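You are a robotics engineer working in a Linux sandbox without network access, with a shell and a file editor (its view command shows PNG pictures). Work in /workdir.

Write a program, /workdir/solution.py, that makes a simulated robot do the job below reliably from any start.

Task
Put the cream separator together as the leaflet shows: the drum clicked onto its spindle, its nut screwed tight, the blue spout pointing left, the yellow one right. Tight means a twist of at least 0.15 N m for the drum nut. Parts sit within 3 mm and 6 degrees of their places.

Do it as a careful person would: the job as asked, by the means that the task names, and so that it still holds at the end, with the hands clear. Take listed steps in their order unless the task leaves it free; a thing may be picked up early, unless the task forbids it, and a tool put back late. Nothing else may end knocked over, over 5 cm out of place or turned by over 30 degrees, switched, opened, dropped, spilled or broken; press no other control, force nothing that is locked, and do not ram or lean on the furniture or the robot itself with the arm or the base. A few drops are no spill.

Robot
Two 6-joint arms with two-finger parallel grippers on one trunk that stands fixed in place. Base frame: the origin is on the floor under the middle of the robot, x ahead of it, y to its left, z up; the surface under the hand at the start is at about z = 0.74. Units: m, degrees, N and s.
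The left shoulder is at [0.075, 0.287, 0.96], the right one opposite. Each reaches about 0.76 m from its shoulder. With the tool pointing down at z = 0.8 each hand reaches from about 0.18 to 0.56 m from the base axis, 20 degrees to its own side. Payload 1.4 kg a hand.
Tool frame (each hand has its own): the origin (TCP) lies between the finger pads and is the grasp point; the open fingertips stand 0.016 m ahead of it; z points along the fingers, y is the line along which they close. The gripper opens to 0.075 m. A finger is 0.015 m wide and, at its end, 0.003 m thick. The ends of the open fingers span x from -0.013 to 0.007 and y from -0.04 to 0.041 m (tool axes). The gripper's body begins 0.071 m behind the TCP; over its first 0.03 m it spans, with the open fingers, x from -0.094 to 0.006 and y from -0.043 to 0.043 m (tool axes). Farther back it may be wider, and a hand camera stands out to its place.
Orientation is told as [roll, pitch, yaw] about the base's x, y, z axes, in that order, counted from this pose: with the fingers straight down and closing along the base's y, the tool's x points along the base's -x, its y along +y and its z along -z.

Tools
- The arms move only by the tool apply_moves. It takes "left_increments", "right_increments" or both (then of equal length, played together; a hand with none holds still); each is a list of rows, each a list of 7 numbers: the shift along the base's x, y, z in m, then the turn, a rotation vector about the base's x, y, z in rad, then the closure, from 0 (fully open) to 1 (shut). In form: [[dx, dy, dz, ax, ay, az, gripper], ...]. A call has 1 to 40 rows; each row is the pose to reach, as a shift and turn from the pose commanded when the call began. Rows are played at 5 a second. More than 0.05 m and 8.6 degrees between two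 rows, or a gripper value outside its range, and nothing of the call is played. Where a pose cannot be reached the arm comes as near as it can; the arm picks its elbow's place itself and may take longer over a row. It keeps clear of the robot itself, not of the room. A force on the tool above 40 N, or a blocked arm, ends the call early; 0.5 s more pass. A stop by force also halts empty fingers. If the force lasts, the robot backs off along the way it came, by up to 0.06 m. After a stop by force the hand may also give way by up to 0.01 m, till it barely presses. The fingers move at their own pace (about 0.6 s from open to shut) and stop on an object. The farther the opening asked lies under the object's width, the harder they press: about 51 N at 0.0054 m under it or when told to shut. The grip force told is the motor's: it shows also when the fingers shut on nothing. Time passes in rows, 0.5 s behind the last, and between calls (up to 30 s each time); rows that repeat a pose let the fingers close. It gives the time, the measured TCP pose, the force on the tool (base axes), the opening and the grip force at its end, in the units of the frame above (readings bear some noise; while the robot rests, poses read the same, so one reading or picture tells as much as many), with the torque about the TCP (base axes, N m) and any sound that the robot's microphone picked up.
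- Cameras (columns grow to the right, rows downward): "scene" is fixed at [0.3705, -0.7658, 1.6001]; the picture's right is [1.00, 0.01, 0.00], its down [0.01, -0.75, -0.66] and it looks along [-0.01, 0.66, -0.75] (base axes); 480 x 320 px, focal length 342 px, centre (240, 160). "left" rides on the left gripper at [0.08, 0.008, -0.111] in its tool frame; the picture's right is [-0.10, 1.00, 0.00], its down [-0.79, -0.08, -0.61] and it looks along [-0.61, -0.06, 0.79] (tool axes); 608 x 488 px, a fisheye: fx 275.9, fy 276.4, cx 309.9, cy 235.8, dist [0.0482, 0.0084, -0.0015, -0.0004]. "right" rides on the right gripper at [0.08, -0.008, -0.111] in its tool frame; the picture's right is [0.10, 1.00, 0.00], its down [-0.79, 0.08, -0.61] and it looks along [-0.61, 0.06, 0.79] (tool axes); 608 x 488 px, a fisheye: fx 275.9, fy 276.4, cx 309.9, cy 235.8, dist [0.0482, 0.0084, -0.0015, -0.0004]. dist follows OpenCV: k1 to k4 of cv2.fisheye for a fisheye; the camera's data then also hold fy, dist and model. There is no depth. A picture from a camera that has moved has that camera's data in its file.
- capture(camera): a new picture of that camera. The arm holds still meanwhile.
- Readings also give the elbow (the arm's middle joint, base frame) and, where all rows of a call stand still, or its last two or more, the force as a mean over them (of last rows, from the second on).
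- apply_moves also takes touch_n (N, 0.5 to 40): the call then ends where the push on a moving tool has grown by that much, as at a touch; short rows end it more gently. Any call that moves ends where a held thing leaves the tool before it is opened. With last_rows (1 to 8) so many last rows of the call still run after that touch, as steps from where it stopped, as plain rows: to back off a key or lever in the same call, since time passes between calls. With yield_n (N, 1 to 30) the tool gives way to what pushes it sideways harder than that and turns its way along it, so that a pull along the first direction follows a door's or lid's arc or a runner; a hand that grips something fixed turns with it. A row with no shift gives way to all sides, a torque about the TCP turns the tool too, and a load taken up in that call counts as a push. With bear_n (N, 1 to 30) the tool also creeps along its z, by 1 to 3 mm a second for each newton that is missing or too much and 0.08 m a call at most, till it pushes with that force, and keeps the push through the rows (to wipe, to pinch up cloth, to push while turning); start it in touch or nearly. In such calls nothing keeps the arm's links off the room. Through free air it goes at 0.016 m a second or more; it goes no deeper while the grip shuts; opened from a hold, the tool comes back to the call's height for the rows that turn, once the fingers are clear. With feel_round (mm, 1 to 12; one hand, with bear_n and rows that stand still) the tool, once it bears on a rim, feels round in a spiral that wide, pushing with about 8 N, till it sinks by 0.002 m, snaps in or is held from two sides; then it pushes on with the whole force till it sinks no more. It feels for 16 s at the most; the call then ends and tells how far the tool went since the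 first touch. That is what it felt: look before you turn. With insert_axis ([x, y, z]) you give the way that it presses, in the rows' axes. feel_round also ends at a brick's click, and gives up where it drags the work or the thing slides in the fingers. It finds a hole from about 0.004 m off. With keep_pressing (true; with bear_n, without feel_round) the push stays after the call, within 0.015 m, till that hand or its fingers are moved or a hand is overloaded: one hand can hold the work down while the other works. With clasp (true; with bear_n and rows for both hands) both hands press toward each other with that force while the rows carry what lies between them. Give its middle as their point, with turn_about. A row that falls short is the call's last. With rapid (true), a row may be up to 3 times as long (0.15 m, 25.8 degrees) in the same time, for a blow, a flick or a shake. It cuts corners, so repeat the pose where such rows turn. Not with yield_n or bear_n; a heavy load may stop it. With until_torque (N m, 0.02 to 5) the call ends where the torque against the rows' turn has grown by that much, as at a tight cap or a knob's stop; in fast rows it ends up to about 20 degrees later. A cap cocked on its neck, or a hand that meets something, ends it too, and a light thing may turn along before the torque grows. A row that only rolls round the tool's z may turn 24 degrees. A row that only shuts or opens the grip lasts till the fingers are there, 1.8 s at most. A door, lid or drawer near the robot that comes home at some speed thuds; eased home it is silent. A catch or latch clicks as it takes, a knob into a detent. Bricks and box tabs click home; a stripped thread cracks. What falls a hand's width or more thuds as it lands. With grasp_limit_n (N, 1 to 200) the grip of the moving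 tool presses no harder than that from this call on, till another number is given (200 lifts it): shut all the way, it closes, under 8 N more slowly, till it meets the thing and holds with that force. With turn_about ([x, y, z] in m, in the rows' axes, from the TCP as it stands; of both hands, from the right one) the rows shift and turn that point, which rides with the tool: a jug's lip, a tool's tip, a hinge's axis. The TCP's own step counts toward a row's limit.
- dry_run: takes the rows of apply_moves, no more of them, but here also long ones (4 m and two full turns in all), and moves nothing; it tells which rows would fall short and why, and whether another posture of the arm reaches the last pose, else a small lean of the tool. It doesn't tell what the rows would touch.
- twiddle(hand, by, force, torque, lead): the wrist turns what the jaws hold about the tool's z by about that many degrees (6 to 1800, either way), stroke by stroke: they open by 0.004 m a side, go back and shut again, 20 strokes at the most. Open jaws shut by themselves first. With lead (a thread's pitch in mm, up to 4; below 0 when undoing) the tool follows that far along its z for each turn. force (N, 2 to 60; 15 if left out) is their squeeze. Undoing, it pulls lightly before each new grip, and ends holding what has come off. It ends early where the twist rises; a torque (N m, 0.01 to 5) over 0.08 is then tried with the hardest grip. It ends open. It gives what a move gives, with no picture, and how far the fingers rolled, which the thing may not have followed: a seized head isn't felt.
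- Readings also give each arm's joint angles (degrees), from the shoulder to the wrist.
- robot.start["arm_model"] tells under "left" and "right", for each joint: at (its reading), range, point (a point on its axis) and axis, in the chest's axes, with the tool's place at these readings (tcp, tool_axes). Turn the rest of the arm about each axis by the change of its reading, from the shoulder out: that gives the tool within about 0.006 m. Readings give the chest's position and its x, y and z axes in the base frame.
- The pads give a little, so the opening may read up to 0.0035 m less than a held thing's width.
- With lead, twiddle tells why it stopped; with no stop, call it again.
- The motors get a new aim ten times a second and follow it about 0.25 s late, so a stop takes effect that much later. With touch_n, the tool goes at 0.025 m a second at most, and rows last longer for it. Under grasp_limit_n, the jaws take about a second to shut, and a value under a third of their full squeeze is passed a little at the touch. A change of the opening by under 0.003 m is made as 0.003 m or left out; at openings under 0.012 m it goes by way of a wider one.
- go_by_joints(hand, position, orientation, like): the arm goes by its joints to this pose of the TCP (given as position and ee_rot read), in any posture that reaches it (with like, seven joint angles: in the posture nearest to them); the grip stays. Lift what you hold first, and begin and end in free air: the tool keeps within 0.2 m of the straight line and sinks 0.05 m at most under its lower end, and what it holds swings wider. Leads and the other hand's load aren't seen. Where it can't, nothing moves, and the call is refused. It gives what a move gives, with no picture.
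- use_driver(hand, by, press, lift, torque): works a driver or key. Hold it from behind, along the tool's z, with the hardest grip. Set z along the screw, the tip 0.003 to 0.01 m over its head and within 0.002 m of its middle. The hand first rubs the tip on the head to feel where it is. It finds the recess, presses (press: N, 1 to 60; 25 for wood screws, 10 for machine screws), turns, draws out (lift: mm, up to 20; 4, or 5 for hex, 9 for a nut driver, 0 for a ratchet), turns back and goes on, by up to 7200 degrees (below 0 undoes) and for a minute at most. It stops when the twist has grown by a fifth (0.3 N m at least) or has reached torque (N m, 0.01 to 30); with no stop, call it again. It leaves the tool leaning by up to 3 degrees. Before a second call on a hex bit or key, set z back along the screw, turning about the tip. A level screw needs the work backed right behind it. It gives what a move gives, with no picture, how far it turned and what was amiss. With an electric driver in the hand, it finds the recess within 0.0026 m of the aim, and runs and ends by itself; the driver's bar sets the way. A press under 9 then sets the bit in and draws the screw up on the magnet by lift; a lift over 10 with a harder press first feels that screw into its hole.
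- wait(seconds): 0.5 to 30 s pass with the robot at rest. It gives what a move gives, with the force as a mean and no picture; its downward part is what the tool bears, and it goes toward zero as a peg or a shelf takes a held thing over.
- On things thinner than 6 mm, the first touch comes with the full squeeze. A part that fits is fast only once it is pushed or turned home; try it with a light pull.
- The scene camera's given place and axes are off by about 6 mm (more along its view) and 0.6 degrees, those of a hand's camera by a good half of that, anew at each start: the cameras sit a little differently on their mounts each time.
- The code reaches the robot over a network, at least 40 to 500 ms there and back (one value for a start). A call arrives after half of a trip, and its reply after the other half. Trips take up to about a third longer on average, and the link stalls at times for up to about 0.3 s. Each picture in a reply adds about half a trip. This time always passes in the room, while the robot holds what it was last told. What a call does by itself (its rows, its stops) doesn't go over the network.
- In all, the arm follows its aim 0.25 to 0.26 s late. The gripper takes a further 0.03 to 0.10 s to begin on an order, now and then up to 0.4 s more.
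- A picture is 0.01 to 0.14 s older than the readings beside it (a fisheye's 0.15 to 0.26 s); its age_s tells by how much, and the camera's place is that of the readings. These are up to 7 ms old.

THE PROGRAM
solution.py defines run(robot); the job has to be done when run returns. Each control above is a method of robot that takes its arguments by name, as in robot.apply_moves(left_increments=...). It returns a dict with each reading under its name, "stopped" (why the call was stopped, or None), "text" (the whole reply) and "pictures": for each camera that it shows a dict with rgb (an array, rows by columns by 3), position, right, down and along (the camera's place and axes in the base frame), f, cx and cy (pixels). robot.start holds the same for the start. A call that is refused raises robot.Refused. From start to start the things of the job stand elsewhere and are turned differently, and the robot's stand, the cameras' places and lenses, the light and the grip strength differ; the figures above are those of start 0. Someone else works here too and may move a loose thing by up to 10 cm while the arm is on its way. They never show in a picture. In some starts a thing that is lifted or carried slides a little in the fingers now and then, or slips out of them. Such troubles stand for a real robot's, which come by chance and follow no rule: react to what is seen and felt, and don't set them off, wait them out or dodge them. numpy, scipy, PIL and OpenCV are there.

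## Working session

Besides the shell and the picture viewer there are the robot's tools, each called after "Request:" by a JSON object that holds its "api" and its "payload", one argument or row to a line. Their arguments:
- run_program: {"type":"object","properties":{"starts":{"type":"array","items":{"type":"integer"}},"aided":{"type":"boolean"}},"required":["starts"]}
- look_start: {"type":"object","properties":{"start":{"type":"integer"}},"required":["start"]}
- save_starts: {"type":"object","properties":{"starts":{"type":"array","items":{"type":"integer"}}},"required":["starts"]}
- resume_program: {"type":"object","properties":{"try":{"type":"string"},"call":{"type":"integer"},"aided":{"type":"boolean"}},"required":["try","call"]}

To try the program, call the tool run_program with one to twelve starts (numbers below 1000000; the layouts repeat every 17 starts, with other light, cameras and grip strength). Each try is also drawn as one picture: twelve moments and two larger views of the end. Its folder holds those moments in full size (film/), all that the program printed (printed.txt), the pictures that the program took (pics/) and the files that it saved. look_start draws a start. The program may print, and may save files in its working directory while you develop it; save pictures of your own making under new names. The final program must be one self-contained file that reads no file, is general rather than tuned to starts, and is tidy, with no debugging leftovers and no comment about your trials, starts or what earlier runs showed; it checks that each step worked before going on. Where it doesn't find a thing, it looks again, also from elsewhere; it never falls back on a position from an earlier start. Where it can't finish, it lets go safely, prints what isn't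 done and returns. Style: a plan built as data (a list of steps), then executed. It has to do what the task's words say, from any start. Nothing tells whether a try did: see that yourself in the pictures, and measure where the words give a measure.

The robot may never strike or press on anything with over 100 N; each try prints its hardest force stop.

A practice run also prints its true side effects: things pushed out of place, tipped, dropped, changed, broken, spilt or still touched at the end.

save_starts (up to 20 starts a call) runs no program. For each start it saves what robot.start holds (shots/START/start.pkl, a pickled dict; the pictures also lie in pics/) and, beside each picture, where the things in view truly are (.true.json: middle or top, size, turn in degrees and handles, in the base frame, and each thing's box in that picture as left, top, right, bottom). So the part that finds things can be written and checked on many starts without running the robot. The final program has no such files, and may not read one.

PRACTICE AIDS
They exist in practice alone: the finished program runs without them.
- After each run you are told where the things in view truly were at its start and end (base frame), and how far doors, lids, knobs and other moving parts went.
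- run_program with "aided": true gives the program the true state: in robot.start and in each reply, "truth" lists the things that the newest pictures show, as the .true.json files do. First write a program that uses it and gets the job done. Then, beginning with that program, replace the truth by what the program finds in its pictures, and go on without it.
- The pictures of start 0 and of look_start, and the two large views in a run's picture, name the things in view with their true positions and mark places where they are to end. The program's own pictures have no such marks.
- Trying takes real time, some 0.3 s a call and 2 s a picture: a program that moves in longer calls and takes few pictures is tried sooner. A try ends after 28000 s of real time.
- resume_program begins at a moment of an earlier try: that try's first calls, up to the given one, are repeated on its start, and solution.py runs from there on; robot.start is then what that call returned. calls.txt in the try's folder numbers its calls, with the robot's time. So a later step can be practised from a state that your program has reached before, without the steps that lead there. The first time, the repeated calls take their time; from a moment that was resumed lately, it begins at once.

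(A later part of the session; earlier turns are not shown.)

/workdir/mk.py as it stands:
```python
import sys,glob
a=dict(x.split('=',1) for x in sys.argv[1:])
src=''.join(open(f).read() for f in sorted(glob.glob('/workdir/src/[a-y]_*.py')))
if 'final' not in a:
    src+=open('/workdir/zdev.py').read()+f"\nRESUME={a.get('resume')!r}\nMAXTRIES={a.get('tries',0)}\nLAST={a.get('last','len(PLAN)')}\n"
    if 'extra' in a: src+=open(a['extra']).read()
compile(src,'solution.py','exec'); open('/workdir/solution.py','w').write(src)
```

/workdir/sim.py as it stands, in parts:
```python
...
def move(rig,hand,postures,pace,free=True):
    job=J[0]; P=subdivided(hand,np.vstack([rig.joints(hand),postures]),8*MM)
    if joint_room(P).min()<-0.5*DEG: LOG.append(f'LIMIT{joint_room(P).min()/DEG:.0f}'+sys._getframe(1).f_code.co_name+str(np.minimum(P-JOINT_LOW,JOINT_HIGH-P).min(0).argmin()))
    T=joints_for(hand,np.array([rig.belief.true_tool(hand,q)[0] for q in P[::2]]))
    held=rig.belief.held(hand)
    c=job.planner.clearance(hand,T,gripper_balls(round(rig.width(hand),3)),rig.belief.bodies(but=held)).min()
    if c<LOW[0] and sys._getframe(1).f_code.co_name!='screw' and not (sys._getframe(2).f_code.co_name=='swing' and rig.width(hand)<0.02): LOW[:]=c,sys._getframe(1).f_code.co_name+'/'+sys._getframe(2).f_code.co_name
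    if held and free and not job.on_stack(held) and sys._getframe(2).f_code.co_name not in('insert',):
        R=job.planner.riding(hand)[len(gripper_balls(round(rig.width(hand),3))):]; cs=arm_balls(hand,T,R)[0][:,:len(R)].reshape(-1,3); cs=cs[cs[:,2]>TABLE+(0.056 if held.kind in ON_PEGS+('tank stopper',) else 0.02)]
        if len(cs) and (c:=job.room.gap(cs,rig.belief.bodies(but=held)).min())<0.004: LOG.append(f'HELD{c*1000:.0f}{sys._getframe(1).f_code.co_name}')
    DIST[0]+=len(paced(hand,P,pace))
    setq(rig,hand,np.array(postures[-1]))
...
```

```bash
cd /workdir; export OMP_NUM_THREADS=1 OPENBLAS_NUM_THREADS=1; grep -c "def props" src/e_room.py; sed -i 's/def look(job,hand,wanted=None): job.picture=None;/def look(job,hand,wanted=None): job.picture=types.SimpleNamespace(eye=(job.belief.tool(hand)@MOUNT[hand])[:3,3]);/' sim.py; python3 sim.py 0 1 2 3 4 5 6 7 8 > s0.txt 2>&1 & python3 sim.py 12 9 10 11 13 14 15 16 > s1.txt 2>&1 & for i in $(seq 56); do sleep 10; pgrep -f sim.py >/dev/null || break; grep -q Traceback s0.txt && break; done; cat s0.txt s1.txt
```

```text
1
0 bott:r2.4,l0.3 disc:r0.5 disc:r0.9 disc:r1.2 disc:r0.2 disc:r0.3 disc:r0.3 top:r0.3 hood:l0.1 nut:r0.5 skim:l0.3 crea:l0.5 skim:l0.1[-7 glide/urge] crea:l0.1[-8 glide/urge] cham:l0.6 floa:l1.7[-2 pass_gate/insert] tank:l0.8 stop:r0.9 skim:l0.6[-9 glide/urge] crea:r0.4[-8 glide/urge] | 58s rows2444 looks118
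1 bott:l0.5 disc:l0.4 disc:r0.5 disc:r0.4 disc:r0.4 disc:r0.5 disc:r0.4 top:r0.5 hood:l0.0 nut:r0.8 skim:l0.2 crea:l0.7 skim:l0.1[-7 glide/urge] crea:l0.2[-8 glide/urge] cham:l0.6 floa:l0.9[-1 pass_gate/insert] tank:l1.1 stop:r0.9 skim:l0.7[-9 glide/urge] crea:r0.6[-9 glide/urge] | 49s rows2278 looks115
2 bott:r0.5 disc:r0.6 disc:r0.3 disc:r0.6 disc:r0.1 disc:r0.1 disc:r0.1 top:r0.1 hood:r0.1 nut:r0.3 skim:l0.2 crea:l0.4 skim:l0.2[-8 glide/urge] crea:r0.0[-7 glide/urge] cham:l0.6 floa:l3.2[-3 go/travel] tank:l0.8 stop:r0.5 skim:l1.1[-8 glide/urge] crea:r0.6[-9 glide/urge] | 68s rows2300 looks115
3 bott:r4.3S,r2.4,l0.3(9s) disc:r0.5 disc:r0.6 disc:r0.3 disc:r0.4 disc:r0.2 disc:r0.2 top:r0.2 hood:l0.4 nut:r0.3 skim:l0.3 crea:l0.2 skim:l0.2[-7 glide/urge] crea:r0.1[-9 glide/urge] cham:l0.6 floa:r0.8 tank:l0.8 stop:r0.5 skim:l0.7[-8 glide/urge] crea:r0.5[-8 glide/urge] | 59s rows2606 looks123
4 bott:l4.5S,r2.4,l0.3(9s) disc:r0.5 disc:r0.3 disc:r0.6 disc:r0.4 disc:r0.2 disc:r0.2 top:r0.2 hood:l0.0 nut:r0.3 skim:l0.3 crea:l0.2 skim:l0.1[-9 glide/urge] crea:l0.1[-8 glide/urge] cham:l0.6 floa:l2.1[-1 pass_gate/insert] tank:l1.1 stop:r0.5 skim:l0.5[-9 glide/urge] crea:r0.5[-9 glide/urge] | 49s rows2500 looks123
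5 bott:l3.1,r0.3 disc:r0.2 disc:r0.2 disc:r0.1 disc:r0.1 disc:r0.1 disc:r0.2 top:r0.1 hood:r0.0 nut:r0.3 skim:l0.2 crea:l0.7 skim:l0.2[-9 glide/urge] crea:r0.1[-7 glide/urge] cham:l0.6 floa:r0.5 tank:l1.1 stop:r0.5 skim:l0.5[-9 glide/urge] crea:r0.6[-8 glide/urge] | 45s rows2396 looks118
6 bott:l0.5 disc:r0.3 disc:r0.5 disc:r0.5 disc:r0.2 disc:r0.2 disc:r0.2 top:r0.2 hood:l0.2 nut:l0.4 skim:l0.3 crea:l1.2 skim:l0.2[-7 glide/urge] crea:r0.1[-9 glide/urge] cham:l0.6 floa:l2.6[-2 pass_gate/insert] tank:l1.2 stop:r0.5 skim:l0.5[-9 glide/urge] crea:r0.5[-8 glide/urge] | 50s rows2286 looks115
7 bott:r3.8,HELD1lift,l0.3 disc:r1.0 disc:r1.0 disc:r1.1 disc:r0.3 disc:r0.4 disc:r0.4 top:r0.2 hood:r0.0 nut:r0.3 skim:l0.4 crea:l0.6 skim:l0.2[-7 glide/urge] crea:l0.1[-8 glide/urge] cham:l0.6 floa:l1.8[-1 pass_gate/insert] tank:l0.8 stop:r0.6 skim:l0.6[-9 glide/urge] crea:r0.6,!cream spout: the right arm can't reach,r0.8[-8 glide/urge] | 55s rows2439 looks121
8 bott:r4.9S,r2.4,r1.4(8s) disc:r0.4 disc:r0.4 disc:r0.4 disc:r0.4 disc:r0.4 disc:r0.4 top:r0.4 hood:r0.2 nut:r0.7 skim:l0.6 crea:l0.5 skim:l0.2[-8 glide/urge] crea:r0.5[-7 glide/urge] cham:l1.0 floa:r1.0[-1 pass_gate/insert] tank:l1.5 stop:r0.8 skim:l0.6[-8 glide/urge] crea:r0.7[-8 glide/urge] | 44s rows2439 looks123
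12 bott:l3.9,l0.3 disc:r1.2 disc:r1.4 disc:r0.3 disc:r0.4 disc:r1.0 disc:r0.4 top:r0.2 hood:l0.2 nut:r0.4 skim:l0.2 crea:l0.4 skim:l0.1[-9 glide/urge] crea:r0.0[-9 glide/urge] cham:l0.6 floa:l2.4[-1 pass_gate/insert] tank:l0.8 stop:r0.6 skim:l0.4[-9 glide/urge] crea:r0.6,!cream spout: the right arm can't reach,r0.8[-8 glide/urge] | 66s rows2524 looks121
9 bott:r5.0S,r2.9,l0.4(13s) disc:r0.8 disc:r0.2 disc:r0.8 disc:r0.7 disc:r0.2 disc:r0.2 top:r0.2 hood:l0.6 nut:r0.3 floa:r4.1S skim:l1.0,HELD-4lift crea:l0.5 skim:l0.2[-9 glide/urge] crea:l0.1[-8 glide/urge] cham:l0.6 floa:r1.6[-2 pass_gate/insert] tank:l0.8 stop:r0.5 skim:l0.5[-9 glide/urge] crea:r0.5[-9 glide/urge] | 71s rows2704 looks128
10 bott:l5.0S,r3.0,l0.3[-2 glide/rise](16s) disc:r0.6 disc:r0.9 disc:r0.2 disc:r0.8 disc:r0.2 disc:r0.3 top:r0.1 hood:l0.2 nut:r0.4 skim:l0.4 crea:l0.4 skim:l0.2[-7 glide/urge] crea:r0.0[-7 glide/urge] cham:l0.6 floa:l0.8[-1 pass_gate/insert] tank:l0.9 stop:r0.6 skim:l1.2[-8 glide/urge] crea:r0.5[-9 glide/urge] | 73s rows2631 looks123
11 bott:l3.5,r0.3 disc:r0.1 disc:r0.1 disc:r0.1 disc:r0.1 disc:r0.1 disc:r0.2 top:r0.1 hood:r0.0 nut:r0.3 skim:l0.7 crea:l0.9 skim:r0.2[-7 glide/urge] crea:l0.1[-8 glide/urge] cham:l0.6 floa:r1.0 tank:l0.8 stop:r0.5 skim:l0.7[-8 glide/urge] crea:r0.6[-8 glide/urge] | 54s rows2504 looks118
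13 bott:l0.5 disc:l0.5 disc:r0.6 disc:l0.4 disc:r0.4 disc:r0.5 disc:r0.4 top:r0.5 hood:l0.0 nut:l1.4 skim:l0.3 crea:l0.6 skim:l0.1[-7 glide/urge] crea:r0.0[-9 glide/urge] cham:l1.3 floa:l1.1[-1 pass_gate/insert] tank:l1.2 stop:r0.9 skim:l0.6[-9 glide/urge] crea:r0.3[-8 glide/urge] | 46s rows2393 looks115
14 bott:r5.1S,r2.6,l0.3(12s) disc:r0.8 disc:r0.5 disc:r0.3 disc:r0.7 disc:r0.2 disc:r0.2 top:r0.2 hood:l0.3 nut:r0.3 skim:l0.6 crea:l0.2 skim:l0.2[-7 glide/urge] crea:r0.0[-9 glide/urge] cham:l0.6 floa:l0.5 tank:l0.8 stop:r0.5 skim:l0.9[-8 glide/urge] crea:r0.5[-9 glide/urge] | 60s rows2554 looks123
15 bott:r4.5S,r2.3,l0.3(10s) disc:r0.8 disc:r0.3 disc:r0.3 disc:r0.4 disc:r0.2 disc:r0.2 top:r0.2 hood:l0.0 nut:l0.5 skim:l0.4 crea:l0.5 skim:l0.1[-9 glide/urge] crea:l0.1[-8 glide/urge] cham:l0.6 floa:l1.4[-2 pass_gate/insert] tank:l1.8 stop:r0.5 skim:l0.5[-9 glide/urge] crea:r0.5[-8 glide/urge] | 56s rows2472 looks123
16 bott:r2.5,l0.3 disc:r0.7 disc:r0.8 disc:r0.8 disc:l0.2 disc:r0.4 disc:r0.5 top:l0.3 hood:l0.1 nut:r0.9 skim:l0.2 crea:l0.4 skim:l0.1[-7 glide/urge] crea:l0.1[-7 glide/urge] cham:l0.6 floa:l0.5 tank:l0.8 stop:r0.9 skim:l0.5[-9 glide/urge] crea:r0.7[-8 glide/urge] | 51s rows2546 looks118
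```

```bash
cd /workdir && sed -i "s/sys._getframe(2).f_code.co_name=='swing' and rig.width(hand)<0.02/sys._getframe(2).f_code.co_name=='urge' and rig.width(hand)<0.02/" sim.py && python3 mk.py && cat rep.py
```

```text
import sys,glob,re
for a in sys.argv[1:]:
    for d in sorted(glob.glob(f'/workdir/runs/{a}_*')):
        print('==',d.split('/')[-1]); L=open(d+'/trace.txt').read().split('\n')
        for l in L:
            if re.search('PRINT|SEARCH|found|NOTE|FORCE|RUB|END|DRY|survey|STAGE',l): print(l[:260])
        print(' '.join(m[1]+':'+m[2] for l in L if (m:=re.search(r'TAKE \S+ (\S{2})\S* \S+ cost(\S+)',l))), '| last',L[-2][:14])
```

Request:
{"api": "run_program", "payload": {
  "starts": [17,18,20,22,23,28,32,33],
  "aided": true
}}

```text
start 17: the program ran to its end; ended at 1284 s after 575 calls; force stops 0; side effects: none; picture: runs/048_start17/film.png
truly, at the start (base frame, m): cone disc middle [0.255, -0.142, 0.771], turned -91.0 degrees; cone disc middle [0.253, -0.23, 0.771], turned -91.0 degrees; cone disc middle [0.252, -0.318, 0.771], turned -91.0 degrees; cone disc middle [0.343, -0.144, 0.771], turned -91.0 degrees; cone disc middle [0.341, -0.232, 0.771], turned -91.0 degrees; cone disc middle [0.34, -0.32, 0.771], turned -91.0 degrees; top disc middle [0.431, -0.145, 0.777], turned -91.0 degrees; drum hood middle [0.281, 0.127, 0.769], turned 82.0 degrees; skim spout middle [0.282, 0.287, 0.765], turned 91.0 degrees; cream spout middle [0.423, 0.311, 0.765], turned 93.0 degrees; float chamber middle [0.503, 0.524, 0.758], turned 24.0 degrees; milk float middle [0.524, 0.069, 0.748], turned -125.0 degrees; milk tank middle [0.603, 0.228, 0.79], turned -100.0 degrees; tank stopper middle [0.428, -0.321, 0.813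], turned -91.0 degrees; drum bottom middle [0.3, -0.002, 0.762], turned -9.0 degrees; drum nut middle [0.512, -0.134, 0.746], turned -156.0 degrees
truly, at the end (base frame, m): skim spout middle [0.406, 0.119, 0.852], turned 91.0 degrees; cream spout middle [0.405, 0.041, 0.896], turned -91.0 degrees; float chamber middle [0.405, 0.08, 0.933], turned -26.0 degrees; milk float middle [0.403, 0.081, 0.932], turned -117.0 degrees; milk tank middle [0.603, 0.228, 0.79], turned -100.0 degrees; tank stopper middle [0.428, -0.321, 0.813], turned -91.0 degrees; drying board middle [0.341, -0.232, 0.762], turned -91.0 degrees
drum nut: the right arm was stopped: stopped in row 6 (right hand): the held thing left the tool; the commanded pose is now the measured one
milk float: the left arm can't reach
milk float: the left arm can't reach
milk float: the left arm can't reach
milk float: the left arm can't reach
milk float: the left arm can't reach
milk float: the left arm can't reach
milk float: the left arm can't reach
milk float: the left arm can't reach
TROUBLE the milk float failed 8 times

start 18: the program ran to its end; ended at 1343 s after 657 calls; force stops 0; side effects: none; picture: runs/048_start18/film.png
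truly, at the start (base frame, m): cone disc middle [0.374, -0.136, 0.771], turned -92.0 degrees; cone disc middle [0.371, -0.224, 0.771], turned -92.0 degrees; cone disc middle [0.368, -0.312, 0.771], turned -92.0 degrees; cone disc middle [0.462, -0.139, 0.771], turned -92.0 degrees; cone disc middle [0.459, -0.227, 0.771], turned -92.0 degrees; cone disc middle [0.456, -0.315, 0.771], turned -92.0 degrees; top disc middle [0.55, -0.142, 0.777], turned -92.0 degrees; drum hood middle [0.33, 0.14, 0.769], turned -90.0 degrees; skim spout middle [0.335, 0.297, 0.765], turned 90.0 degrees; cream spout middle [0.48, 0.289, 0.765], turned 90.0 degrees; float chamber middle [0.481, 0.475, 0.758], turned -89.0 degrees; milk float middle [0.347, 0.063, 0.748], turned 90.0 degrees; milk tank middle [0.668, 0.198, 0.79], turned -32.0 degrees; tank stopper middle [0.544, -0.318, 0.813], turned -92.0 degrees; drum bottom middle [0.331, -0.028, 0.784], turned -92.0 degrees; drum nut middle [0.575, 0.003, 0.746], turned -129.0 degrees
truly, at the end (base frame, m): skim spout middle [0.455, 0.119, 0.852], turned 90.0 degrees; cream spout middle [0.455, 0.041, 0.896], turned -90.0 degrees; float chamber middle [0.454, 0.079, 0.933], turned -134.0 degrees; milk tank middle [0.453, 0.078, 0.995], turned -81.0 degrees; tank stopper middle [0.452, 0.077, 1.015], turned -52.0 degrees

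start 20: the program ran to its end; ended at 1273 s after 610 calls; force stops 0; side effects: none; picture: runs/048_start20/film.png
truly, at the start (base frame, m): cone disc middle [0.287, -0.182, 0.771], turned -90.0 degrees; cone disc middle [0.287, -0.27, 0.771], turned -90.0 degrees; cone disc middle [0.287, -0.358, 0.771], turned -90.0 degrees; cone disc middle [0.375, -0.182, 0.771], turned -90.0 degrees; cone disc middle [0.375, -0.27, 0.771], turned -90.0 degrees; cone disc middle [0.375, -0.358, 0.771], turned -90.0 degrees; top disc middle [0.463, -0.182, 0.777], turned -90.0 degrees; drum hood middle [0.626, 0.1, 0.769], turned 57.0 degrees; skim spout middle [0.269, 0.261, 0.765], turned 85.0 degrees; cream spout middle [0.455, 0.169, 0.765], turned -83.0 degrees; float chamber middle [0.321, 0.521, 0.758], turned -83.0 degrees; milk float middle [0.272, 0.07, 0.748], turned -168.0 degrees; milk tank middle [0.586, 0.412, 0.79], turned 75.0 degrees; tank stopper middle [0.463, -0.358, 0.813], turned -90.0 degrees; drum bottom middle [0.467, -0.1, 0.762], turned -57.0 degrees; drum nut middle [0.551, -0.268, 0.746], turned -148.0 degrees
truly, at the end (base frame, m): skim spout middle [0.405, 0.068, 0.852], turned 90.0 degrees; cream spout middle [0.406, -0.01, 0.896], turned -88.0 degrees; float chamber middle [0.404, 0.029, 0.933], turned -163.0 degrees; milk tank middle [0.404, 0.029, 0.995], turned 27.0 degrees; tank stopper middle [0.405, 0.03, 1.015], turned -39.0 degrees; drying board middle [0.375, -0.27, 0.762], turned -90.0 degrees

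start 22: the program ran to its end; ended at 1286 s after 586 calls; force stops 0; side effects: none; picture: runs/048_start22/film.png
truly, at the start (base frame, m): cone disc middle [0.298, -0.256, 0.771], turned -93.0 degrees; cone disc middle [0.293, -0.343, 0.771], turned -93.0 degrees; cone disc middle [0.289, -0.431, 0.771], turned -93.0 degrees; cone disc middle [0.386, -0.26, 0.771], turned -93.0 degrees; cone disc middle [0.381, -0.348, 0.771], turned -93.0 degrees; cone disc middle [0.377, -0.436, 0.771], turned -93.0 degrees; top disc middle [0.473, -0.264, 0.777], turned -93.0 degrees; drum hood middle [0.492, -0.129, 0.769], turned -165.0 degrees; skim spout middle [0.286, 0.24, 0.765], turned 78.0 degrees; cream spout middle [0.461, 0.233, 0.765], turned 104.0 degrees; float chamber middle [0.379, 0.463, 0.758], turned -166.0 degrees; milk float middle [0.293, -0.122, 0.748], turned -49.0 degrees; milk tank middle [0.671, 0.135, 0.79], turned 154.0 degrees; tank stopper middle [0.465, -0.44, 0.813], turned -93.0 degrees; drum bottom middle [0.319, 0.073, 0.762], turned 2.0 degrees; drum nut middle [0.403, -0.147, 0.746], turned 95.0 degrees
truly, at the end (base frame, m): skim spout middle [0.405, 0.019, 0.852], turned 90.0 degrees; cream spout middle [0.406, -0.059, 0.896], turned -89.0 degrees; float chamber middle [0.404, -0.02, 0.933], turned 125.0 degrees; milk tank middle [0.405, -0.02, 0.995], turned 118.0 degrees; drying board middle [0.381, -0.348, 0.762], turned -93.0 degrees

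start 23: the program ran to its end; ended at 1172 s after 585 calls; force stops 0; side effects: none; picture: runs/048_start23/film.png
truly, at the start (base frame, m): cone disc middle [0.328, -0.198, 0.771], turned -100.0 degrees; cone disc middle [0.313, -0.285, 0.771], turned -100.0 degrees; cone disc middle [0.297, -0.371, 0.771], turned -100.0 degrees; cone disc middle [0.414, -0.213, 0.771], turned -100.0 degrees; cone disc middle [0.399, -0.3, 0.771], turned -100.0 degrees; cone disc middle [0.384, -0.387, 0.771], turned -100.0 degrees; top disc middle [0.501, -0.229, 0.777], turned -100.0 degrees; drum hood middle [0.266, 0.139, 0.769], turned -64.0 degrees; skim spout middle [0.283, 0.427, 0.765], turned 80.0 degrees; cream spout middle [0.464, 0.209, 0.765], turned 105.0 degrees; float chamber middle [0.566, 0.42, 0.758], turned -70.0 degrees; milk float middle [0.304, 0.041, 0.748], turned 17.0 degrees; milk tank middle [0.662, 0.092, 0.79], turned -86.0 degrees; tank stopper middle [0.471, -0.402, 0.813], turned -100.0 degrees; drum bottom middle [0.321, -0.077, 0.784], turned -71.0 degrees; drum nut middle [0.527, 0.053, 0.746], turned -11.0 degrees
truly, at the end (base frame, m): skim spout middle [0.405, 0.069, 0.852], turned 90.0 degrees; cream spout middle [0.406, -0.008, 0.896], turned -90.0 degrees; float chamber middle [0.405, 0.032, 0.933], turned -108.0 degrees; milk tank middle [0.405, 0.032, 0.995], turned -124.0 degrees; tank stopper middle [0.406, 0.032, 1.015], turned -49.0 degrees; drying board middle [0.399, -0.3, 0.762], turned -100.0 degrees

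start 28: the program ran to its end; ended at 1286 s after 573 calls; force stops 0; side effects: none; picture: runs/048_start28/film.png
truly, at the start (base frame, m): cone disc middle [0.308, -0.242, 0.771], turned -90.0 degrees; cone disc middle [0.308, -0.33, 0.771], turned -90.0 degrees; cone disc middle [0.309, -0.418, 0.771], turned -90.0 degrees; cone disc middle [0.396, -0.241, 0.771], turned -90.0 degrees; cone disc middle [0.396, -0.329, 0.771], turned -90.0 degrees; cone disc middle [0.397, -0.417, 0.771], turned -90.0 degrees; top disc middle [0.484, -0.24, 0.777], turned -90.0 degrees; drum hood middle [0.495, -0.026, 0.769], turned 108.0 degrees; skim spout middle [0.23, 0.251, 0.765], turned 97.0 degrees; cream spout middle [0.381, 0.193, 0.765], turned 98.0 degrees; float chamber middle [0.301, 0.481, 0.758], turned 27.0 degrees; milk float middle [0.234, 0.029, 0.748], turned -92.0 degrees; milk tank middle [0.622, 0.231, 0.79], turned 123.0 degrees; tank stopper middle [0.485, -0.416, 0.813], turned -90.0 degrees; drum bottom middle [0.263, -0.075, 0.762], turned 70.0 degrees; drum nut middle [0.449, -0.132, 0.746], turned -136.0 degrees
truly, at the end (base frame, m): skim spout middle [0.355, 0.019, 0.852], turned 90.0 degrees; cream spout middle [0.356, -0.058, 0.896], turned -90.0 degrees; float chamber middle [0.355, -0.02, 0.933], turned -64.0 degrees; milk tank middle [0.355, -0.019, 0.995], turned 75.0 degrees; tank stopper middle [0.356, -0.018, 1.015], turned -39.0 degrees; drying board middle [0.396, -0.329, 0.762], turned -90.0 degrees

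start 32: the program ran to its end; ended at 1371 s after 613 calls; force stops 0; side effects: none; picture: runs/048_start32/film.png
truly, at the start (base frame, m): cone disc middle [0.265, -0.272, 0.771], turned -65.0 degrees; cone disc middle [0.302, -0.352, 0.771], turned -65.0 degrees; cone disc middle [0.339, -0.432, 0.771], turned -65.0 degrees; cone disc middle [0.345, -0.235, 0.771], turned -65.0 degrees; cone disc middle [0.382, -0.315, 0.771], turned -65.0 degrees; cone disc middle [0.419, -0.395, 0.771], turned -65.0 degrees; top disc middle [0.425, -0.198, 0.777], turned -65.0 degrees; drum hood middle [0.547, 0.173, 0.769], turned 23.0 degrees; skim spout middle [0.262, 0.301, 0.765], turned 88.0 degrees; cream spout middle [0.43, 0.269, 0.765], turned 92.0 degrees; float chamber middle [0.382, 0.494, 0.758], turned 1.0 degrees; milk float middle [0.326, 0.094, 0.748], turned 31.0 degrees; milk tank middle [0.743, 0.256, 0.79], turned 124.0 degrees; tank stopper middle [0.499, -0.358, 0.813], turned -65.0 degrees; drum bottom middle [0.268, -0.078, 0.762], turned 168.0 degrees; drum nut middle [0.525, 0.073, 0.746], turned -171.0 degrees
truly, at the end (base frame, m): skim spout middle [0.406, 0.068, 0.852], turned 90.0 degrees; cream spout middle [0.403, -0.009, 0.896], turned -91.0 degrees; float chamber middle [0.403, 0.031, 0.933], turned -71.0 degrees; milk tank middle [0.403, 0.03, 0.995], turned 102.0 degrees; tank stopper middle [0.404, 0.031, 1.015], turned -15.0 degrees; drying board middle [0.382, -0.315, 0.762], turned -65.0 degrees

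start 33: the program ran to its end; ended at 1398 s after 670 calls; force stops 0; side effects: none; picture: runs/048_start33/film.png
truly, at the start (base frame, m): cone disc middle [0.253, -0.129, 0.771], turned -76.0 degrees; cone disc middle [0.274, -0.214, 0.771], turned -76.0 degrees; cone disc middle [0.296, -0.299, 0.771], turned -76.0 degrees; cone disc middle [0.338, -0.107, 0.771], turned -76.0 degrees; cone disc middle [0.36, -0.192, 0.771], turned -76.0 degrees; cone disc middle [0.381, -0.278, 0.771], turned -76.0 degrees; top disc middle [0.423, -0.085, 0.777], turned -76.0 degrees; drum hood middle [0.278, 0.196, 0.769], turned 150.0 degrees; skim spout middle [0.268, 0.397, 0.765], turned 87.0 degrees; cream spout middle [0.422, 0.374, 0.765], turned 89.0 degrees; float chamber middle [0.369, 0.581, 0.758], turned 166.0 degrees; milk float middle [0.305, 0.032, 0.748], turned -87.0 degrees; milk tank middle [0.603, 0.385, 0.79], turned -176.0 degrees; tank stopper middle [0.467, -0.256, 0.813], turned -76.0 degrees; drum bottom middle [0.487, 0.025, 0.762], turned -88.0 degrees; drum nut middle [0.639, -0.049, 0.746], turned 120.0 degrees
truly, at the end (base frame, m): skim spout middle [0.405, 0.169, 0.852], turned 90.0 degrees; cream spout middle [0.406, 0.092, 0.896], turned -89.0 degrees; float chamber middle [0.405, 0.13, 0.933], turned 68.0 degrees; milk tank middle [0.405, 0.129, 0.995], turned 145.0 degrees; tank stopper middle [0.405, 0.129, 1.015], turned -36.0 degrees
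float chamber: the float chamber is not where it was
```

```bash
cd /workdir; python3 rep.py 048 | cut -c1-230 | grep -v "heard: snap"; grep -h "TRUTH.*\(stopper\|tank\|chamber\|float\)" runs/048*/trace.txt | cut -c1-110
```

```text
== 048_start17
[41 98] survey [404.6  81.  739.9] []
[298 636] NOTE stopped in row 6 (right hand): the held thing left the tool; the commanded pose is now the measured one
[299 637] PRINT drum nut: the right arm was stopped: stopped in row 6 (right hand): the held thing left the tool; the commanded pose is now the measured one
[301 641] SEARCH drum nut
[315 670]   found [ 115.5 -211.6   -0.4] tilt[-0.6  0.5] yaw0
[572 1277] PRINT milk float: the left arm can't reach
[572 1277] PRINT milk float: the left arm can't reach
[572 1277] PRINT milk float: the left arm can't reach
[572 1277] PRINT milk float: the left arm can't reach
[572 1277] PRINT milk float: the left arm can't reach
[572 1277] PRINT milk float: the left arm can't reach
[572 1277] PRINT milk float: the left arm can't reach
[572 1277] PRINT milk float: the left arm can't reach
[572 1277] PRINT TROUBLE the milk float failed 8 times
[575 1284] END [('hood', -16.0, 0, 0.845), ('skim', 91.0, 0, 0.827), ('crea', -91.0, 0, 0.871), ('cham', -26.0, 0, 0.915), ('floa', -117.0, 0, 0.924), ('tank', -100.0, 0, 0.74), ('stop', -91.0, 0, 0.752), ('bott', -151.0, 0, 0.829
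bo:2.4 bo:0.3 di:0.6 di:1.2 di:0.9 di:0.3 di:0.3 di:0.3 di:0.3 ho:0.1 nu:0.5 nu:0.6 sp:0.3 sp:0.5 sp:0.2 sp:0.1 ch:0.6 fl:1.8 | last [575 1284] END
== 048_start18
[41 91] survey [454.8  81.6 739.9] []
[305 595]   RUB [  1.    1.3 177.5] tilt[ 0.1 -0.1] yaw30
[306 603]   RUB [  1.7   1.6 177.5] tilt[ 0.  -0.2] yaw30
[312 619]   RUB [  1.    1.3 177.3] tilt[0.2 0. ] yaw30
[313 627]   RUB [  0.8   3.  177.4] tilt[ 0.1 -0. ] yaw30
[657 1343] END [('skim', 90.0, 0, 0.827), ('crea', -90.0, 0, 0.871), ('cham', -134.0, 0, 0.915), ('tank', -81.0, 0, 0.945), ('stop', -52.0, 1, 0.953)]
bo:0.5 di:0.4 di:0.6 di:0.5 di:0.5 di:0.4 di:0.4 di:0.4 ho:0.0 nu:0.9 sp:0.2 sp:0.7 sp:0.2 sp:0.2 ch:0.6 fl:0.8 ta:1.1 st:0.9 sp:0.5 sp:0.6 | last [657 1343] END
== 048_start20
[41 92] survey [405.2  31.9 739.9] []
[41 92] TAKE drum bottom right cost4.3 w13.2 tilt120 h52 [476.9 -95.1 765.2] [26.  57.5 67.7 47.4 90.6  4.5] STAGE
[149 336]   RUB [ -1.7   0.  137.3] tilt[2.6 1.8] yaw-60
[610 1273] END [('skim', 90.0, 0, 0.827), ('crea', -88.0, 0, 0.871), ('cham', -163.0, 0, 0.915), ('tank', 27.0, 0, 0.945), ('stop', -39.0, 1, 0.953)]
bo:4.3 bo:2.2 bo:0.4 di:0.5 di:0.6 di:0.5 di:0.2 di:0.2 di:0.2 di:0.2 ho:0.4 nu:0.3 sp:0.3 sp:0.2 sp:0.2 sp:0.1 ch:0.6 fl:0.7 ta:0.8 st:0.5 sp:0.6 sp:0.7 | last [610 1273] END
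== 048_start22
[41 96] survey [404.6 -20.  739.9] []
[63 169]   RUB [-0.   0.2 95.9] tilt[-0.1  0.2] yaw-20
[213 456]   RUB [ -0.4   0.5 136.4] tilt[2.9 1.8] yaw50
[242 517]   RUB [ -1.1   0.4 136.6] tilt[2.6 2.3] yaw120
[586 1286] END [('skim', 90.0, 0, 0.827), ('crea', -89.0, 0, 0.871), ('cham', 125.0, 0, 0.915), ('tank', 118.0, 0, 0.945), ('stop', -33.0, 1, 0.953)]
bo:2.8 bo:0.3 di:0.2 di:0.3 di:0.2 di:0.1 di:0.1 di:0.2 di:0.1 ho:0.0 nu:0.3 sp:0.2 sp:0.8 sp:0.1 sp:0.1 ch:0.6 fl:0.5 ta:1.2 st:0.5 sp:0.7 sp:0.6 | last [586 1286] END
== 048_start23
[41 91] survey [404.7  30.7 739.9] []
[293 562]   RUB [ -0.7   0.5 176.4] tilt[ 1.2 -0.7] yaw20
[294 570]   RUB [  0.3   1.2 176.5] tilt[ 1.1 -0.9] yaw20
[585 1172] END [('skim', 90.0, 0, 0.827), ('crea', -90.0, 0, 0.871), ('cham', -108.0, 0, 0.915), ('tank', -124.0, 0, 0.945), ('stop', -49.0, 1, 0.953)]
bo:0.5 di:0.3 di:0.5 di:0.5 di:0.2 di:0.2 di:0.2 di:0.2 ho:0.2 nu:0.4 sp:0.3 sp:1.2 sp:0.1 sp:0.1 ch:0.6 fl:2.4 ta:1.2 st:0.5 sp:0.6 sp:0.7 | last [585 1172] END
== 048_start28
[41 98] survey [354.6 -17.7 740. ] []
[63 176]   RUB [ 0.1  0.1 93.6] tilt[2.  0.5] yaw131
[573 1285] END [('skim', 90.0, 0, 0.827), ('crea', -90.0, 0, 0.871), ('cham', -64.0, 0, 0.915), ('tank', 75.0, 0, 0.945), ('stop', -39.0, 1, 0.953)]
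bo:3.4 bo:0.3 di:0.1 di:0.1 di:0.1 di:0.1 di:0.1 di:0.2 di:0.1 ho:0.0 nu:0.3 sp:0.7 sp:0.9 sp:0.1 sp:0.1 ch:0.6 fl:1.2 ta:0.8 st:0.5 sp:0.7 sp:0.6 | last [573 1285] END
== 048_start32
[41 99] survey [405.3  28.2 740. ] []
[41 99] TAKE drum bottom right cost4.4 w13.2 tilt120 h52 [259.7 -75.3 764. ] [  57.5   45.8   98.7   63.2   91.6 -100.7] STAGE
[80 219]   RUB [-1.5 -0.6 92. ] tilt[0.9 0.8] yaw-180
[540 1219]   RUB [ -0.6  -1.4 185. ] tilt[ 1.6 -0.2] yaw10
[613 1370] END [('skim', 90.0, 0, 0.827), ('crea', -91.0, 0, 0.871), ('cham', -71.0, 0, 0.915), ('tank', 102.0, 0, 0.945), ('stop', -15.0, 1, 0.953)]
bo:4.4 bo:2.2 bo:0.3 di:0.3 di:0.8 di:0.3 di:0.4 di:0.2 di:0.2 di:0.2 ho:0.0 nu:0.3 sp:0.4 sp:0.5 sp:0.2 sp:0.1 ch:0.6 fl:1.3 ta:1.8 st:0.5 sp:0.6 sp:0.7 | last [613 1370] END
== 048_start33
[41 91] survey [404.4 131.7 739.9] []
[62 163]   RUB [-0.6  0.4 96.7] tilt[ 0.3 -0.1] yaw80
[63 171]   RUB [ 0.3  0.5 96.3] tilt[ 0.2 -0.3] yaw80
[69 188]   RUB [ 0.2  1.4 97.6] tilt[0.5 0.1] yaw79
[70 196]   RUB [ 1.8  0.2 97.6] tilt[0.5 0.1] yaw79
[75 210]   RUB [-0.5 -1.7 92.4] tilt[1.1 1.7] yaw79
[327 688]   RUB [ -0.    0.6 173.9] tilt[1.2 0.7] yaw31
[533 1158] PRINT float chamber: the float chamber is not where it was
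[534 1161] SEARCH float chamber
[546 1178]   found [-104.3  450.9    0.7] tilt[-0.  -0.2] yaw-1
[670 1398] END [('skim', 90.0, 0, 0.827), ('crea', -89.0, 0, 0.871), ('cham', 68.0, 0, 0.915), ('tank', 145.0, 0, 0.945), ('stop', -36.0, 0, 0.953)]
bo:2.5 bo:0.3 di:0.7 di:0.9 di:0.9 di:0.2 di:0.5 di:0.5 di:0.3 ho:0.1 nu:1.0 sp:0.2 sp:0.4 sp:0.2 sp:0.1 ch:0.6 ch:0.6 fl:0.5 ta:0.8 st:0.9 sp:0.5 sp:0.5 | last [670 1398] END
[553 1235] TRUTH [('float chamber', [0.405, 0.08, 0.933], -26.0, 0, [0.915, 0.951])]
[557 1154] TRUTH [('float chamber', [0.455, 0.079, 0.933], -134.0, 0, [0.915, 0.951])]
[581 1196] TRUTH [('milk float', [0.454, 0.081, 0.932], 50.0, 0, [0.924, 0.941])]
[606 1236] TRUTH [('milk tank', [0.455, 0.08, 0.995], -81.0, 0, [0.945, 1.045])]
[638 1304] TRUTH [('tank stopper', [0.452, 0.077, 1.015], -52.0, 1, [0.953, 1.076])]
[512 1076] TRUTH [('float chamber', [0.405, 0.03, 0.933], -164.0, 0, [0.915, 0.951])]
[535 1122] TRUTH [('milk float', [0.404, 0.029, 0.932], 142.0, 0, [0.924, 0.941])]
[562 1170] TRUTH [('milk tank', [0.404, 0.029, 0.995], 27.0, 0, [0.945, 1.045])]
[591 1234] TRUTH [('tank stopper', [0.405, 0.03, 1.015], -39.0, 1, [0.953, 1.076])]
[482 1072] TRUTH [('float chamber', [0.405, -0.02, 0.933], 125.0, 0, [0.915, 0.951])]
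[506 1120] TRUTH [('milk float', [0.404, -0.02, 0.932], -51.0, 0, [0.924, 0.941])]
[532 1170] TRUTH [('milk tank', [0.405, -0.02, 0.995], 118.0, 0, [0.945, 1.045])]
[567 1248] TRUTH [('tank stopper', [0.405, -0.02, 1.015], -33.0, 1, [0.953, 1.076])]
[492 1000] TRUTH [('float chamber', [0.405, 0.03, 0.933], -109.0, 0, [0.915, 0.951])]
[513 1036] TRUTH [('milk float', [0.403, 0.031, 0.932], 26.0, 0, [0.924, 0.941])]
[538 1076] TRUTH [('milk tank', [0.405, 0.032, 0.995], -124.0, 0, [0.945, 1.045])]
[566 1134] TRUTH [('tank stopper', [0.406, 0.032, 1.015], -49.0, 1, [0.953, 1.076])]
[468 1065] TRUTH [('float chamber', [0.355, -0.02, 0.933], -63.0, 0, [0.915, 0.951])]
[493 1119] TRUTH [('milk float', [0.353, -0.021, 0.932], -132.0, 0, [0.924, 0.941])]
[517 1165] TRUTH [('milk tank', [0.355, -0.019, 0.995], 75.0, 0, [0.945, 1.045])]
[554 1244] TRUTH [('tank stopper', [0.356, -0.018, 1.015], -39.0, 1, [0.953, 1.076])]
[518 1168] TRUTH [('float chamber', [0.405, 0.029, 0.933], -71.0, 0, [0.915, 0.951])]
[544 1223] TRUTH [('milk float', [0.402, 0.031, 0.932], 40.0, 0, [0.924, 0.941])]
[567 1266] TRUTH [('milk tank', [0.404, 0.031, 0.995], 102.0, 0, [0.945, 1.045])]
[594 1329] TRUTH [('tank stopper', [0.404, 0.031, 1.015], -15.0, 1, [0.953, 1.076])]
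[569 1217] TRUTH [('float chamber', [0.405, 0.131, 0.933], 68.0, 0, [0.915, 0.951])]
[592 1256] TRUTH [('milk float', [0.403, 0.131, 0.932], -38.0, 0, [0.924, 0.941])]
[620 1301] TRUTH [('milk tank', [0.405, 0.129, 0.995], 145.0, 0, [0.945, 1.045])]
[651 1359] TRUTH [('tank stopper', [0.405, 0.129, 1.015], -36.0, 0, [0.953, 1.076])]
```

```bash
cd /workdir && grep "CHECKPOINT 19" -A24 runs/048_start17/trace.txt | cut -c1-170; grep "CHECKPOINT 9 " -A12 runs/048_start17/trace.txt | cut -c1-170;  echo; grep "CHECKPOINT 20" -A52 runs/048_start18/trace.txt | cut -c1-170; echo;  grep "CHECKPOINT 18" -A42 runs/048_start32/trace.txt | cut -c1-170
```

```text
[553 1235] CHECKPOINT 19 call 553
[553 1235] TAKE milk float left cost1.8 w56 tilt10 h25 [521.7  71.8 764.7] [ 27.   69.3  44.5  56.7  86.4 -22.7] 
[557 1247] look l base.68 floa.74 | floa [119.2 -10.6   0.2] tilt[-0.4 -0.1] yaw0
[559 1251] look l base.62 floa.69 | floa [119.2 -10.7   0.1] tilt[-0.4 -0.1] yaw0
[563 1259]   grip 0->54.4 51.3N
[565 1262] look l base.67 floa.70 | floa [117.9   5.2  42. ] tilt[-0.7  0.4] yaw-0
[567 1269]   move 35.0 err [-0.7 -0.1  2. ] [ -1.1   0.3 225.2] tilt[-0.3 -0.2] yaw10 F [ 1.5 -1.3  0.5]
[568 1269] look l base.64 floa.71 | floa [  0.1  -0.9 224.8] tilt[-3.6  2.6] yaw10
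[569 1272]   move 12.0 err [ 0.5 -0.7  3.1] [  0.1  -0.9 200.2] tilt[-0.4  0.3] yaw10 F [ 1.9 -1.   0.9]
[570 1272] look l base.62 floa.72 | floa [  0.1  -0.1 200.3] tilt[-0.3  0.5] yaw10
[571 1276]   move 4.0 err [-0.1  0.6  2.5] [ -0.9   1.3 184.5] tilt[ 1.7 -0.9] yaw10 F [-1.7  0.5  0.5]
[572 1277] PRINT milk float: the left arm can't reach
[572 1277] PRINT milk float: the left arm can't reach
[572 1277] PRINT milk float: the left arm can't reach
[572 1277] PRINT milk float: the left arm can't reach
[572 1277] PRINT milk float: the left arm can't reach
[572 1277] PRINT milk float: the left arm can't reach
[572 1277] PRINT milk float: the left arm can't reach
[572 1277] PRINT milk float: the left arm can't reach
[572 1277] PRINT TROUBLE the milk float failed 8 times
[575 1284] END [('hood', -16.0, 0, 0.845), ('skim', 91.0, 0, 0.827), ('crea', -91.0, 0, 0.871), ('cham', -26.0, 0, 0.915), ('floa', -117.0, 0, 0.924), ('tank', -100.0, 0,
[284 605] CHECKPOINT 9 call 284
[284 605] TAKE drum nut right cost0.5 w30 tilt30 h19 [ 507.3 -135.4  759.1] [ 20.3  43.1 101.3   4.8  90.3   0.1] 
[290 622] look r base.73 nut.75 | nut [ 108.  -214.3   -0.2] tilt[-0.8 -0.1] yaw0
[292 626] look r base.80 nut.79 | nut [ 108.1 -214.1   -0.2] tilt[-0.8 -0.1] yaw0
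[294 630]   grip 0->28.8 50.7N
[296 633] look r base.71 nut.78 | nut [ 106.6 -215.1   37.1] tilt[ 0.4 -0.3] yaw0
[298 636] NOTE stopped in row 6 (right hand): the held thing left the tool; the commanded pose is now the measured one
[299 637] PRINT drum nut: the right arm was stopped: stopped in row 6 (right hand): the held thing left the tool; the commanded pose is now the measured one
[301 641] SEARCH drum nut
[305 648] look r base.75 | base [0. 0. 0.] tilt[ 0. -0.] yaw0
[309 654] look r base.79 | base [0. 0. 0.] tilt[ 0. -0.] yaw0
[315 670] look l base.86 | base [0. 0. 0.] tilt[ 0. -0.] yaw0
[315 670]   found [ 115.5 -211.6   -0.4] tilt[-0.6  0.5] yaw0

[581 1196] CHECKPOINT 20 call 581
[581 1196] TAKE milk tank left cost1.1 w3.5 tilt30 h86 [623.7 271.2 826.1] [  5.6  58.9  53.5  42.4 107.1  31.9] 
[585 1203] look l tank.78 | tank [213.4 118.8  -0.2] tilt[-0.1 -0.1] yaw-0
[587 1206] look l tank.75 | tank [213.5 118.7  -0.2] tilt[-0.1 -0.1] yaw-0
[591 1214]   grip 0->4.3 51.6N
[593 1216] look l tank.70 | tank [205.8 121.3  35.7] tilt[0.3 1. ] yaw0
[595 1222]   move 35.0 err [ 0.9  4.  -0.5] [  2.    5.8 226.2] tilt[ 0. -1.] yaw-49 F [ 0.6  0.3 -2.7]
[596 1222] look l base.57 tank.71 | tank [  2.4   6.  226.7] tilt[ 0.  -0.9] yaw-49
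[597 1225]   move 12.0 err [1.2 2.1 0.7] [  1.    4.3 218.1] tilt[-0.1 -0.8] yaw-50 F [ 2.3 -1.4 -1. ]
[598 1225] look l base.63 tank.73 | tank [  1.5   4.9 217.9] tilt[-0.1 -0.9] yaw-50
[599 1227]   move 4.0 err [ 0.2  1.1 -0.1] [  0.4   1.2 218.9] tilt[ 0.  -0.1] yaw-50 F [ 2.  -0.6 -2.4]
[600 1229]   move 4.0 err [ 0.2  1.4 -0.1] [  0.7   2.1 218.8] tilt[ 0.  -0.1] yaw-50 F [-0.3  0.5 -2.8]
[601 1230]   move 4.0 err [1.  1.  0.5] [  1.4   1.3 219.8] tilt[-0.1  0.2] yaw-51 F [ 2.1 -0.7 -1.5]
[602 1232]   move 4.0 err [-0.4  0.5  1.3] [  0.6   1.4 206. ] tilt[ 1.7 -0.5] yaw-51 F [-4.4  1.7 -5.3]
[605 1236] look l base.65 tank.80 | tank [ -0.    0.2 205. ] tilt[-0.   0.1] yaw-51
[606 1236] TRUTH [('milk tank', [0.455, 0.08, 0.995], -81.0, 0, [0.945, 1.045])]
[606 1236] CHECKPOINT 21 call 606
[606 1236] TAKE tank stopper right cost0.9 w21.2 tilt50 h112 [ 535.9 -316.1  863.3] [ -2.4  22.2 118.9 -11.1  88.3  -1.4] 
[612 1250] look r stop.66 | stop [  89.3 -397.3   10.8] tilt[-0.  -0.1] yaw0
[614 1253] look r stop.60 | stop [  89.5 -397.2   10.8] tilt[-0. -0.] yaw-0
[616 1257]   grip 0->21.1 52.1N
[618 1260] look r stop.79 | stop [  89.2 -397.    52.6] tilt[0.7 0. ] yaw-0
[620 1268]   move 35.0 err [-1.2  0.5 -1.4] [ -1.5   0.4 242.7] tilt[0.3 0.1] yaw40 F [-0.9 -0.6 -1.6]
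[621 1268] look r stop.86 | stop [ -1.2   0.4 242.8] tilt[0.7 0.4] yaw40
[622 1271]   move 12.0 err [0.6 0.2 0.7] [  0.8   1.3 239.7] tilt[-0.2 -0.4] yaw40 F [-0.1 -0.5 -1.7]
[623 1271] look r stop.86 | stop [  0.6   1.  239.5] tilt[-0.3 -0.4] yaw40
[624 1272]   move 4.0 err [0.6 0.3 0.5] [  0.1   1.  239.3] tilt[-0.2 -0.3] yaw40 F [ 0.2 -0.3 -0.3]
[625 1275]   move 4.0 err [0.5 0.4 1.3] [  1.3   2.  225.3] tilt[0.8 0.6] yaw40 F [ 0.7 -0.3  0.4]
[626 1277]   move 12.0 err [ 0.2  0.  10.8] [  1.8   2.5 223.4] tilt[-0.9 -1. ] yaw40 F [1.5 2.  4.5]
[627 1280]   push 15 [  2.1   2.5 223.2] tilt[-0.5 -0.6] yaw40
[628 1284]   push 20 [  2.1   2.4 220.6] tilt[-0.4 -0.4] yaw40
[629 1288]   push 25 [  1.9   2.3 212.5] tilt[0.1 0.1] yaw40
[630 1293]   push 30 [  1.7   2.5 212.4] tilt[-0. -0.] yaw40
[631 1293] look r stop.84 | stop [  1.5   2.3 212.2] tilt[-0.1 -0.2] yaw40
[632 1295]   move 4.0 err [1.  1.2 1.2] [  1.2   2.5 212.3] tilt[-0.3 -0.2] yaw40 F [4.8 3.2 2.9]
[633 1297]   move 4.0 err [2.1 2.1 1.4] [  1.5   2.2 212.3] tilt[-0.4 -0.2] yaw40 F [4.9 4.9 4.6]
[634 1298]   move 4.0 err [1.5 1.2 1.3] [ -0.2   0.3 212.4] tilt[-0.3 -0.3] yaw40 F [ 1.5  0.4 -0.4]
[635 1300]   move 4.0 err [1.1 0.3 1.1] [ -0.2   0.3 212.3] tilt[-0.3 -0.2] yaw40 F [-0.7 -0.8 -1.3]
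[638 1304] TRUTH [('tank stopper', [0.452, 0.077, 1.015], -52.0, 1, [0.953, 1.076])]
[638 1304] CHECKPOINT 22 call 638
[638 1304] TAKE skim spout left cost0.5 w17 tilt-45 h26 [452.8 192.6 853.2] [-6.  41.5 97.2 47.1 45.4 82.2] 
[644 1319] look l base.71 skim.76 | skim [-0.   0.8 87.3] tilt[ 0.3 -0.2] yaw90
[645 1319] look l base.71 skim.77 | skim [ 0.1  1.2 87.5] tilt[ 0.3 -0.4] yaw90
[646 1319] TRUTH [('skim spout', [0.455, 0.119, 0.852], 90.0, 0, [0.827, 0.877])]
[646 1319] CHECKPOINT 23 call 646
[646 1319] TAKE cream spout right cost0.6 w17 tilt60 h23 [454.7 -31.7 894.5] [ 20.5  30.6  98.3  20.2  36.1 -53.9] 
[652 1335] look r base.49 crea.72 | crea [  0.8   0.  131. ] tilt[-0.3  0.3] yaw-90
[653 1335] look r base.54 crea.78 | crea [  0.6   0.2 130.7] tilt[0.  0.4] yaw-90
[654 1335] TRUTH [('cream spout', [0.455, 0.041, 0.896], -90.0, 0, [0.871, 0.921])]
[654 1335] CHECKPOINT 24 call 654
[657 1343] END [('skim', 90.0, 0, 0.827), ('crea', -90.0, 0, 0.871), ('cham', -134.0, 0, 0.915), ('tank', -81.0, 0, 0.945), ('stop', -52.0, 1, 0.953)]

[495 1122] CHECKPOINT 18 call 495
[495 1122] TAKE float chamber left cost0.6 w3 tilt20 h31 [343.2 529.6 772.2] [-38.4  28.1 121.4   9.7  91.8   1.8] 
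[501 1139] look l cham.75 | cham [-23.3 464.9   0.7] tilt[ 0.  -1.3] yaw2
[503 1142] look l cham.74 | cham [-23.2 465.    0.7] tilt[ 0.  -1.2] yaw2
[505 1147]   grip 0->2.5 56.2N
[507 1150] look l cham.74 | cham [-25.6 462.7  39. ] tilt[0.1 0.7] yaw4
[509 1157]   move 35.0 err [-1.5 -1.5 -1.8] [ -2.2  -2.  195.1] tilt[ 0.3 -0.2] yaw-70 F [ 1.8 -1.3  0.9]
[510 1157] look l base.72 cham.71 | cham [ -2.   -1.5 194.9] tilt[ 0.7 -0.2] yaw-71
[511 1159]   move 12.0 err [0.1 0.5 0.2] [ -0.5   0.2 188.7] tilt[-0.1 -0.2] yaw-70 F [ 0.7 -0.2 -0.3]
[512 1159] look l base.72 cham.72 | cham [ -0.8  -0.2 188.7] tilt[-0.1 -0.1] yaw-70
[513 1162]   move 4.0 err [ 0.5 -0.4  0.3] [  1.2  -0.8 189.3] tilt[-0.4  0.1] yaw-70 F [-1.4  1.1 -2. ]
[514 1164]   move 4.0 err [ 0.2 -0.4  2.2] [  0.3  -0.6 176.1] tilt[ 1.1 -0.8] yaw-70 F [-1.1  0.6 -1.3]
[517 1168] look l base.70 cham.76 | cham [ -0.4  -0.6 175.4] tilt[0.2 0. ] yaw-70
[518 1168] TRUTH [('float chamber', [0.405, 0.029, 0.933], -71.0, 0, [0.915, 0.951])]
[518 1168] CHECKPOINT 19 call 518
[518 1168] TAKE milk float left cost1.3 w56 tilt40 h22 [321.3  96.3 762.8] [ 35.   20.5 149.2 -28.2  81.2 -11.3] 
[522 1178] look l base.71 floa.58 | floa [-79.5  64.1   0.4] tilt[ 0.1 -0.5] yaw1
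[524 1182] look l base.71 floa.69 | floa [-79.5  64.    0.4] tilt[ 0.1 -0.4] yaw1
[528 1190]   grip 0->54.4 56.1N
[530 1193] look l base.69 floa.63 | floa [-81.7  84.2  39.3] tilt[ 0.1 -0.6] yaw0
[532 1199]   move 35.0 err [ 1.6 -0.2 -1.8] [  0.5  -1.  221.3] tilt[0.  0.1] yaw10 F [-1.4  1.  -1.7]
[533 1199] look l base.49 floa.68 | floa [  2.5  -3.1 220.2] tilt[0.2 0.9] yaw10
[534 1202]   move 12.0 err [ 1.5 -0.4  1.2] [  1.4  -1.1 198.2] tilt[-0.2  0.3] yaw10 F [ 1.4  0.5 -0.4]
[535 1202] look l base.56 floa.64 | floa [  1.4  -1.  197.9] tilt[-0.   0.7] yaw10
[536 1204]   move 4.0 err [ 0.3  1.5 -0.2] [  0.3   0.8 197.1] tilt[0.4 0.4] yaw10 F [ 0.2 -0.2  0.6]
[537 1206]   move 4.0 err [-0.  -0.9  0.4] [ -0.6  -2.6 198. ] tilt[0.3 0.9] yaw10 F [-0.6 -0.3  0.2]
[538 1208]   move 4.0 err [-0.8 -0.3 -0.3] [ -0.9  -1.1 197.4] tilt[0.4 0.6] yaw10 F [ 0.7 -0.2 -0.2]
[539 1210]   move 4.0 err [0.4 0.2 6.8] [ -0.7  -0.3 189.3] tilt[ 1.2 -0.1] yaw10 F [-1.5  0.8  0.2]
[540 1219]   RUB [ -0.6  -1.4 185. ] tilt[ 1.6 -0.2] yaw10
[543 1223] look l base.54 floa.73 | floa [ -1.6  -0.1 184.1] tilt[-0.3  0.2] yaw10
[544 1223] TRUTH [('milk float', [0.402, 0.031, 0.932], 40.0, 0, [0.924, 0.941])]
[544 1223] CHECKPOINT 20 call 544
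[544 1223] TAKE milk tank left cost1.8 w3.5 tilt50 h89 [703.7 181.8 828.8] [  6.9  65.7  49.4  17.4  72.2 -15.9] 
[548 1232] look l tank.62 | tank [338.5 227.7  -0. ] tilt[-0.1 -0.2] yaw-1
[550 1234] look l tank.62 | tank [338.6 227.8  -0. ] tilt[-0.  -0.2] yaw-1
[554 1243]   grip 0->4.0 56.4N
[556 1246] look l tank.72 | tank [334.  227.8  33.6] tilt[ 1.6 -1.5] yaw-1
[558 1254]   move 35.0 err [-1.1 -1.   2.9] [ -1.9  -2.4 230.3] tilt[0.5 1. ] yaw-20 F [ 1.1  0.7 -1.5]
[559 1254] look l tank.65 stop.47 | tank [ -1.8  -3.8 230.3] tilt[0.6 1.2] yaw-20
[560 1257]   move 12.0 err [-1.8 -0.2 -0.9] [ -2.8  -0.1 217.6] tilt[0.6 0.2] yaw-20 F [ 0.4  0.1 -2.1]
[561 1257] look l tank.64 | tank [ -3.2  -0.7 217. ] tilt[0.8 0.2] yaw-20
[562 1259]   move 4.0 err [-0.4  0.1 -0.3] [ -0.4   0.2 218.5] tilt[0.3 0.3] yaw-20 F [ 0.2  0.  -1.7]
[563 1262]   move 4.0 err [-0.1  0.3  1.8] [ -0.5   0.8 206.7] tilt[ 1.5 -1. ] yaw-20 F [-1.5  0.7 -4.1]
```

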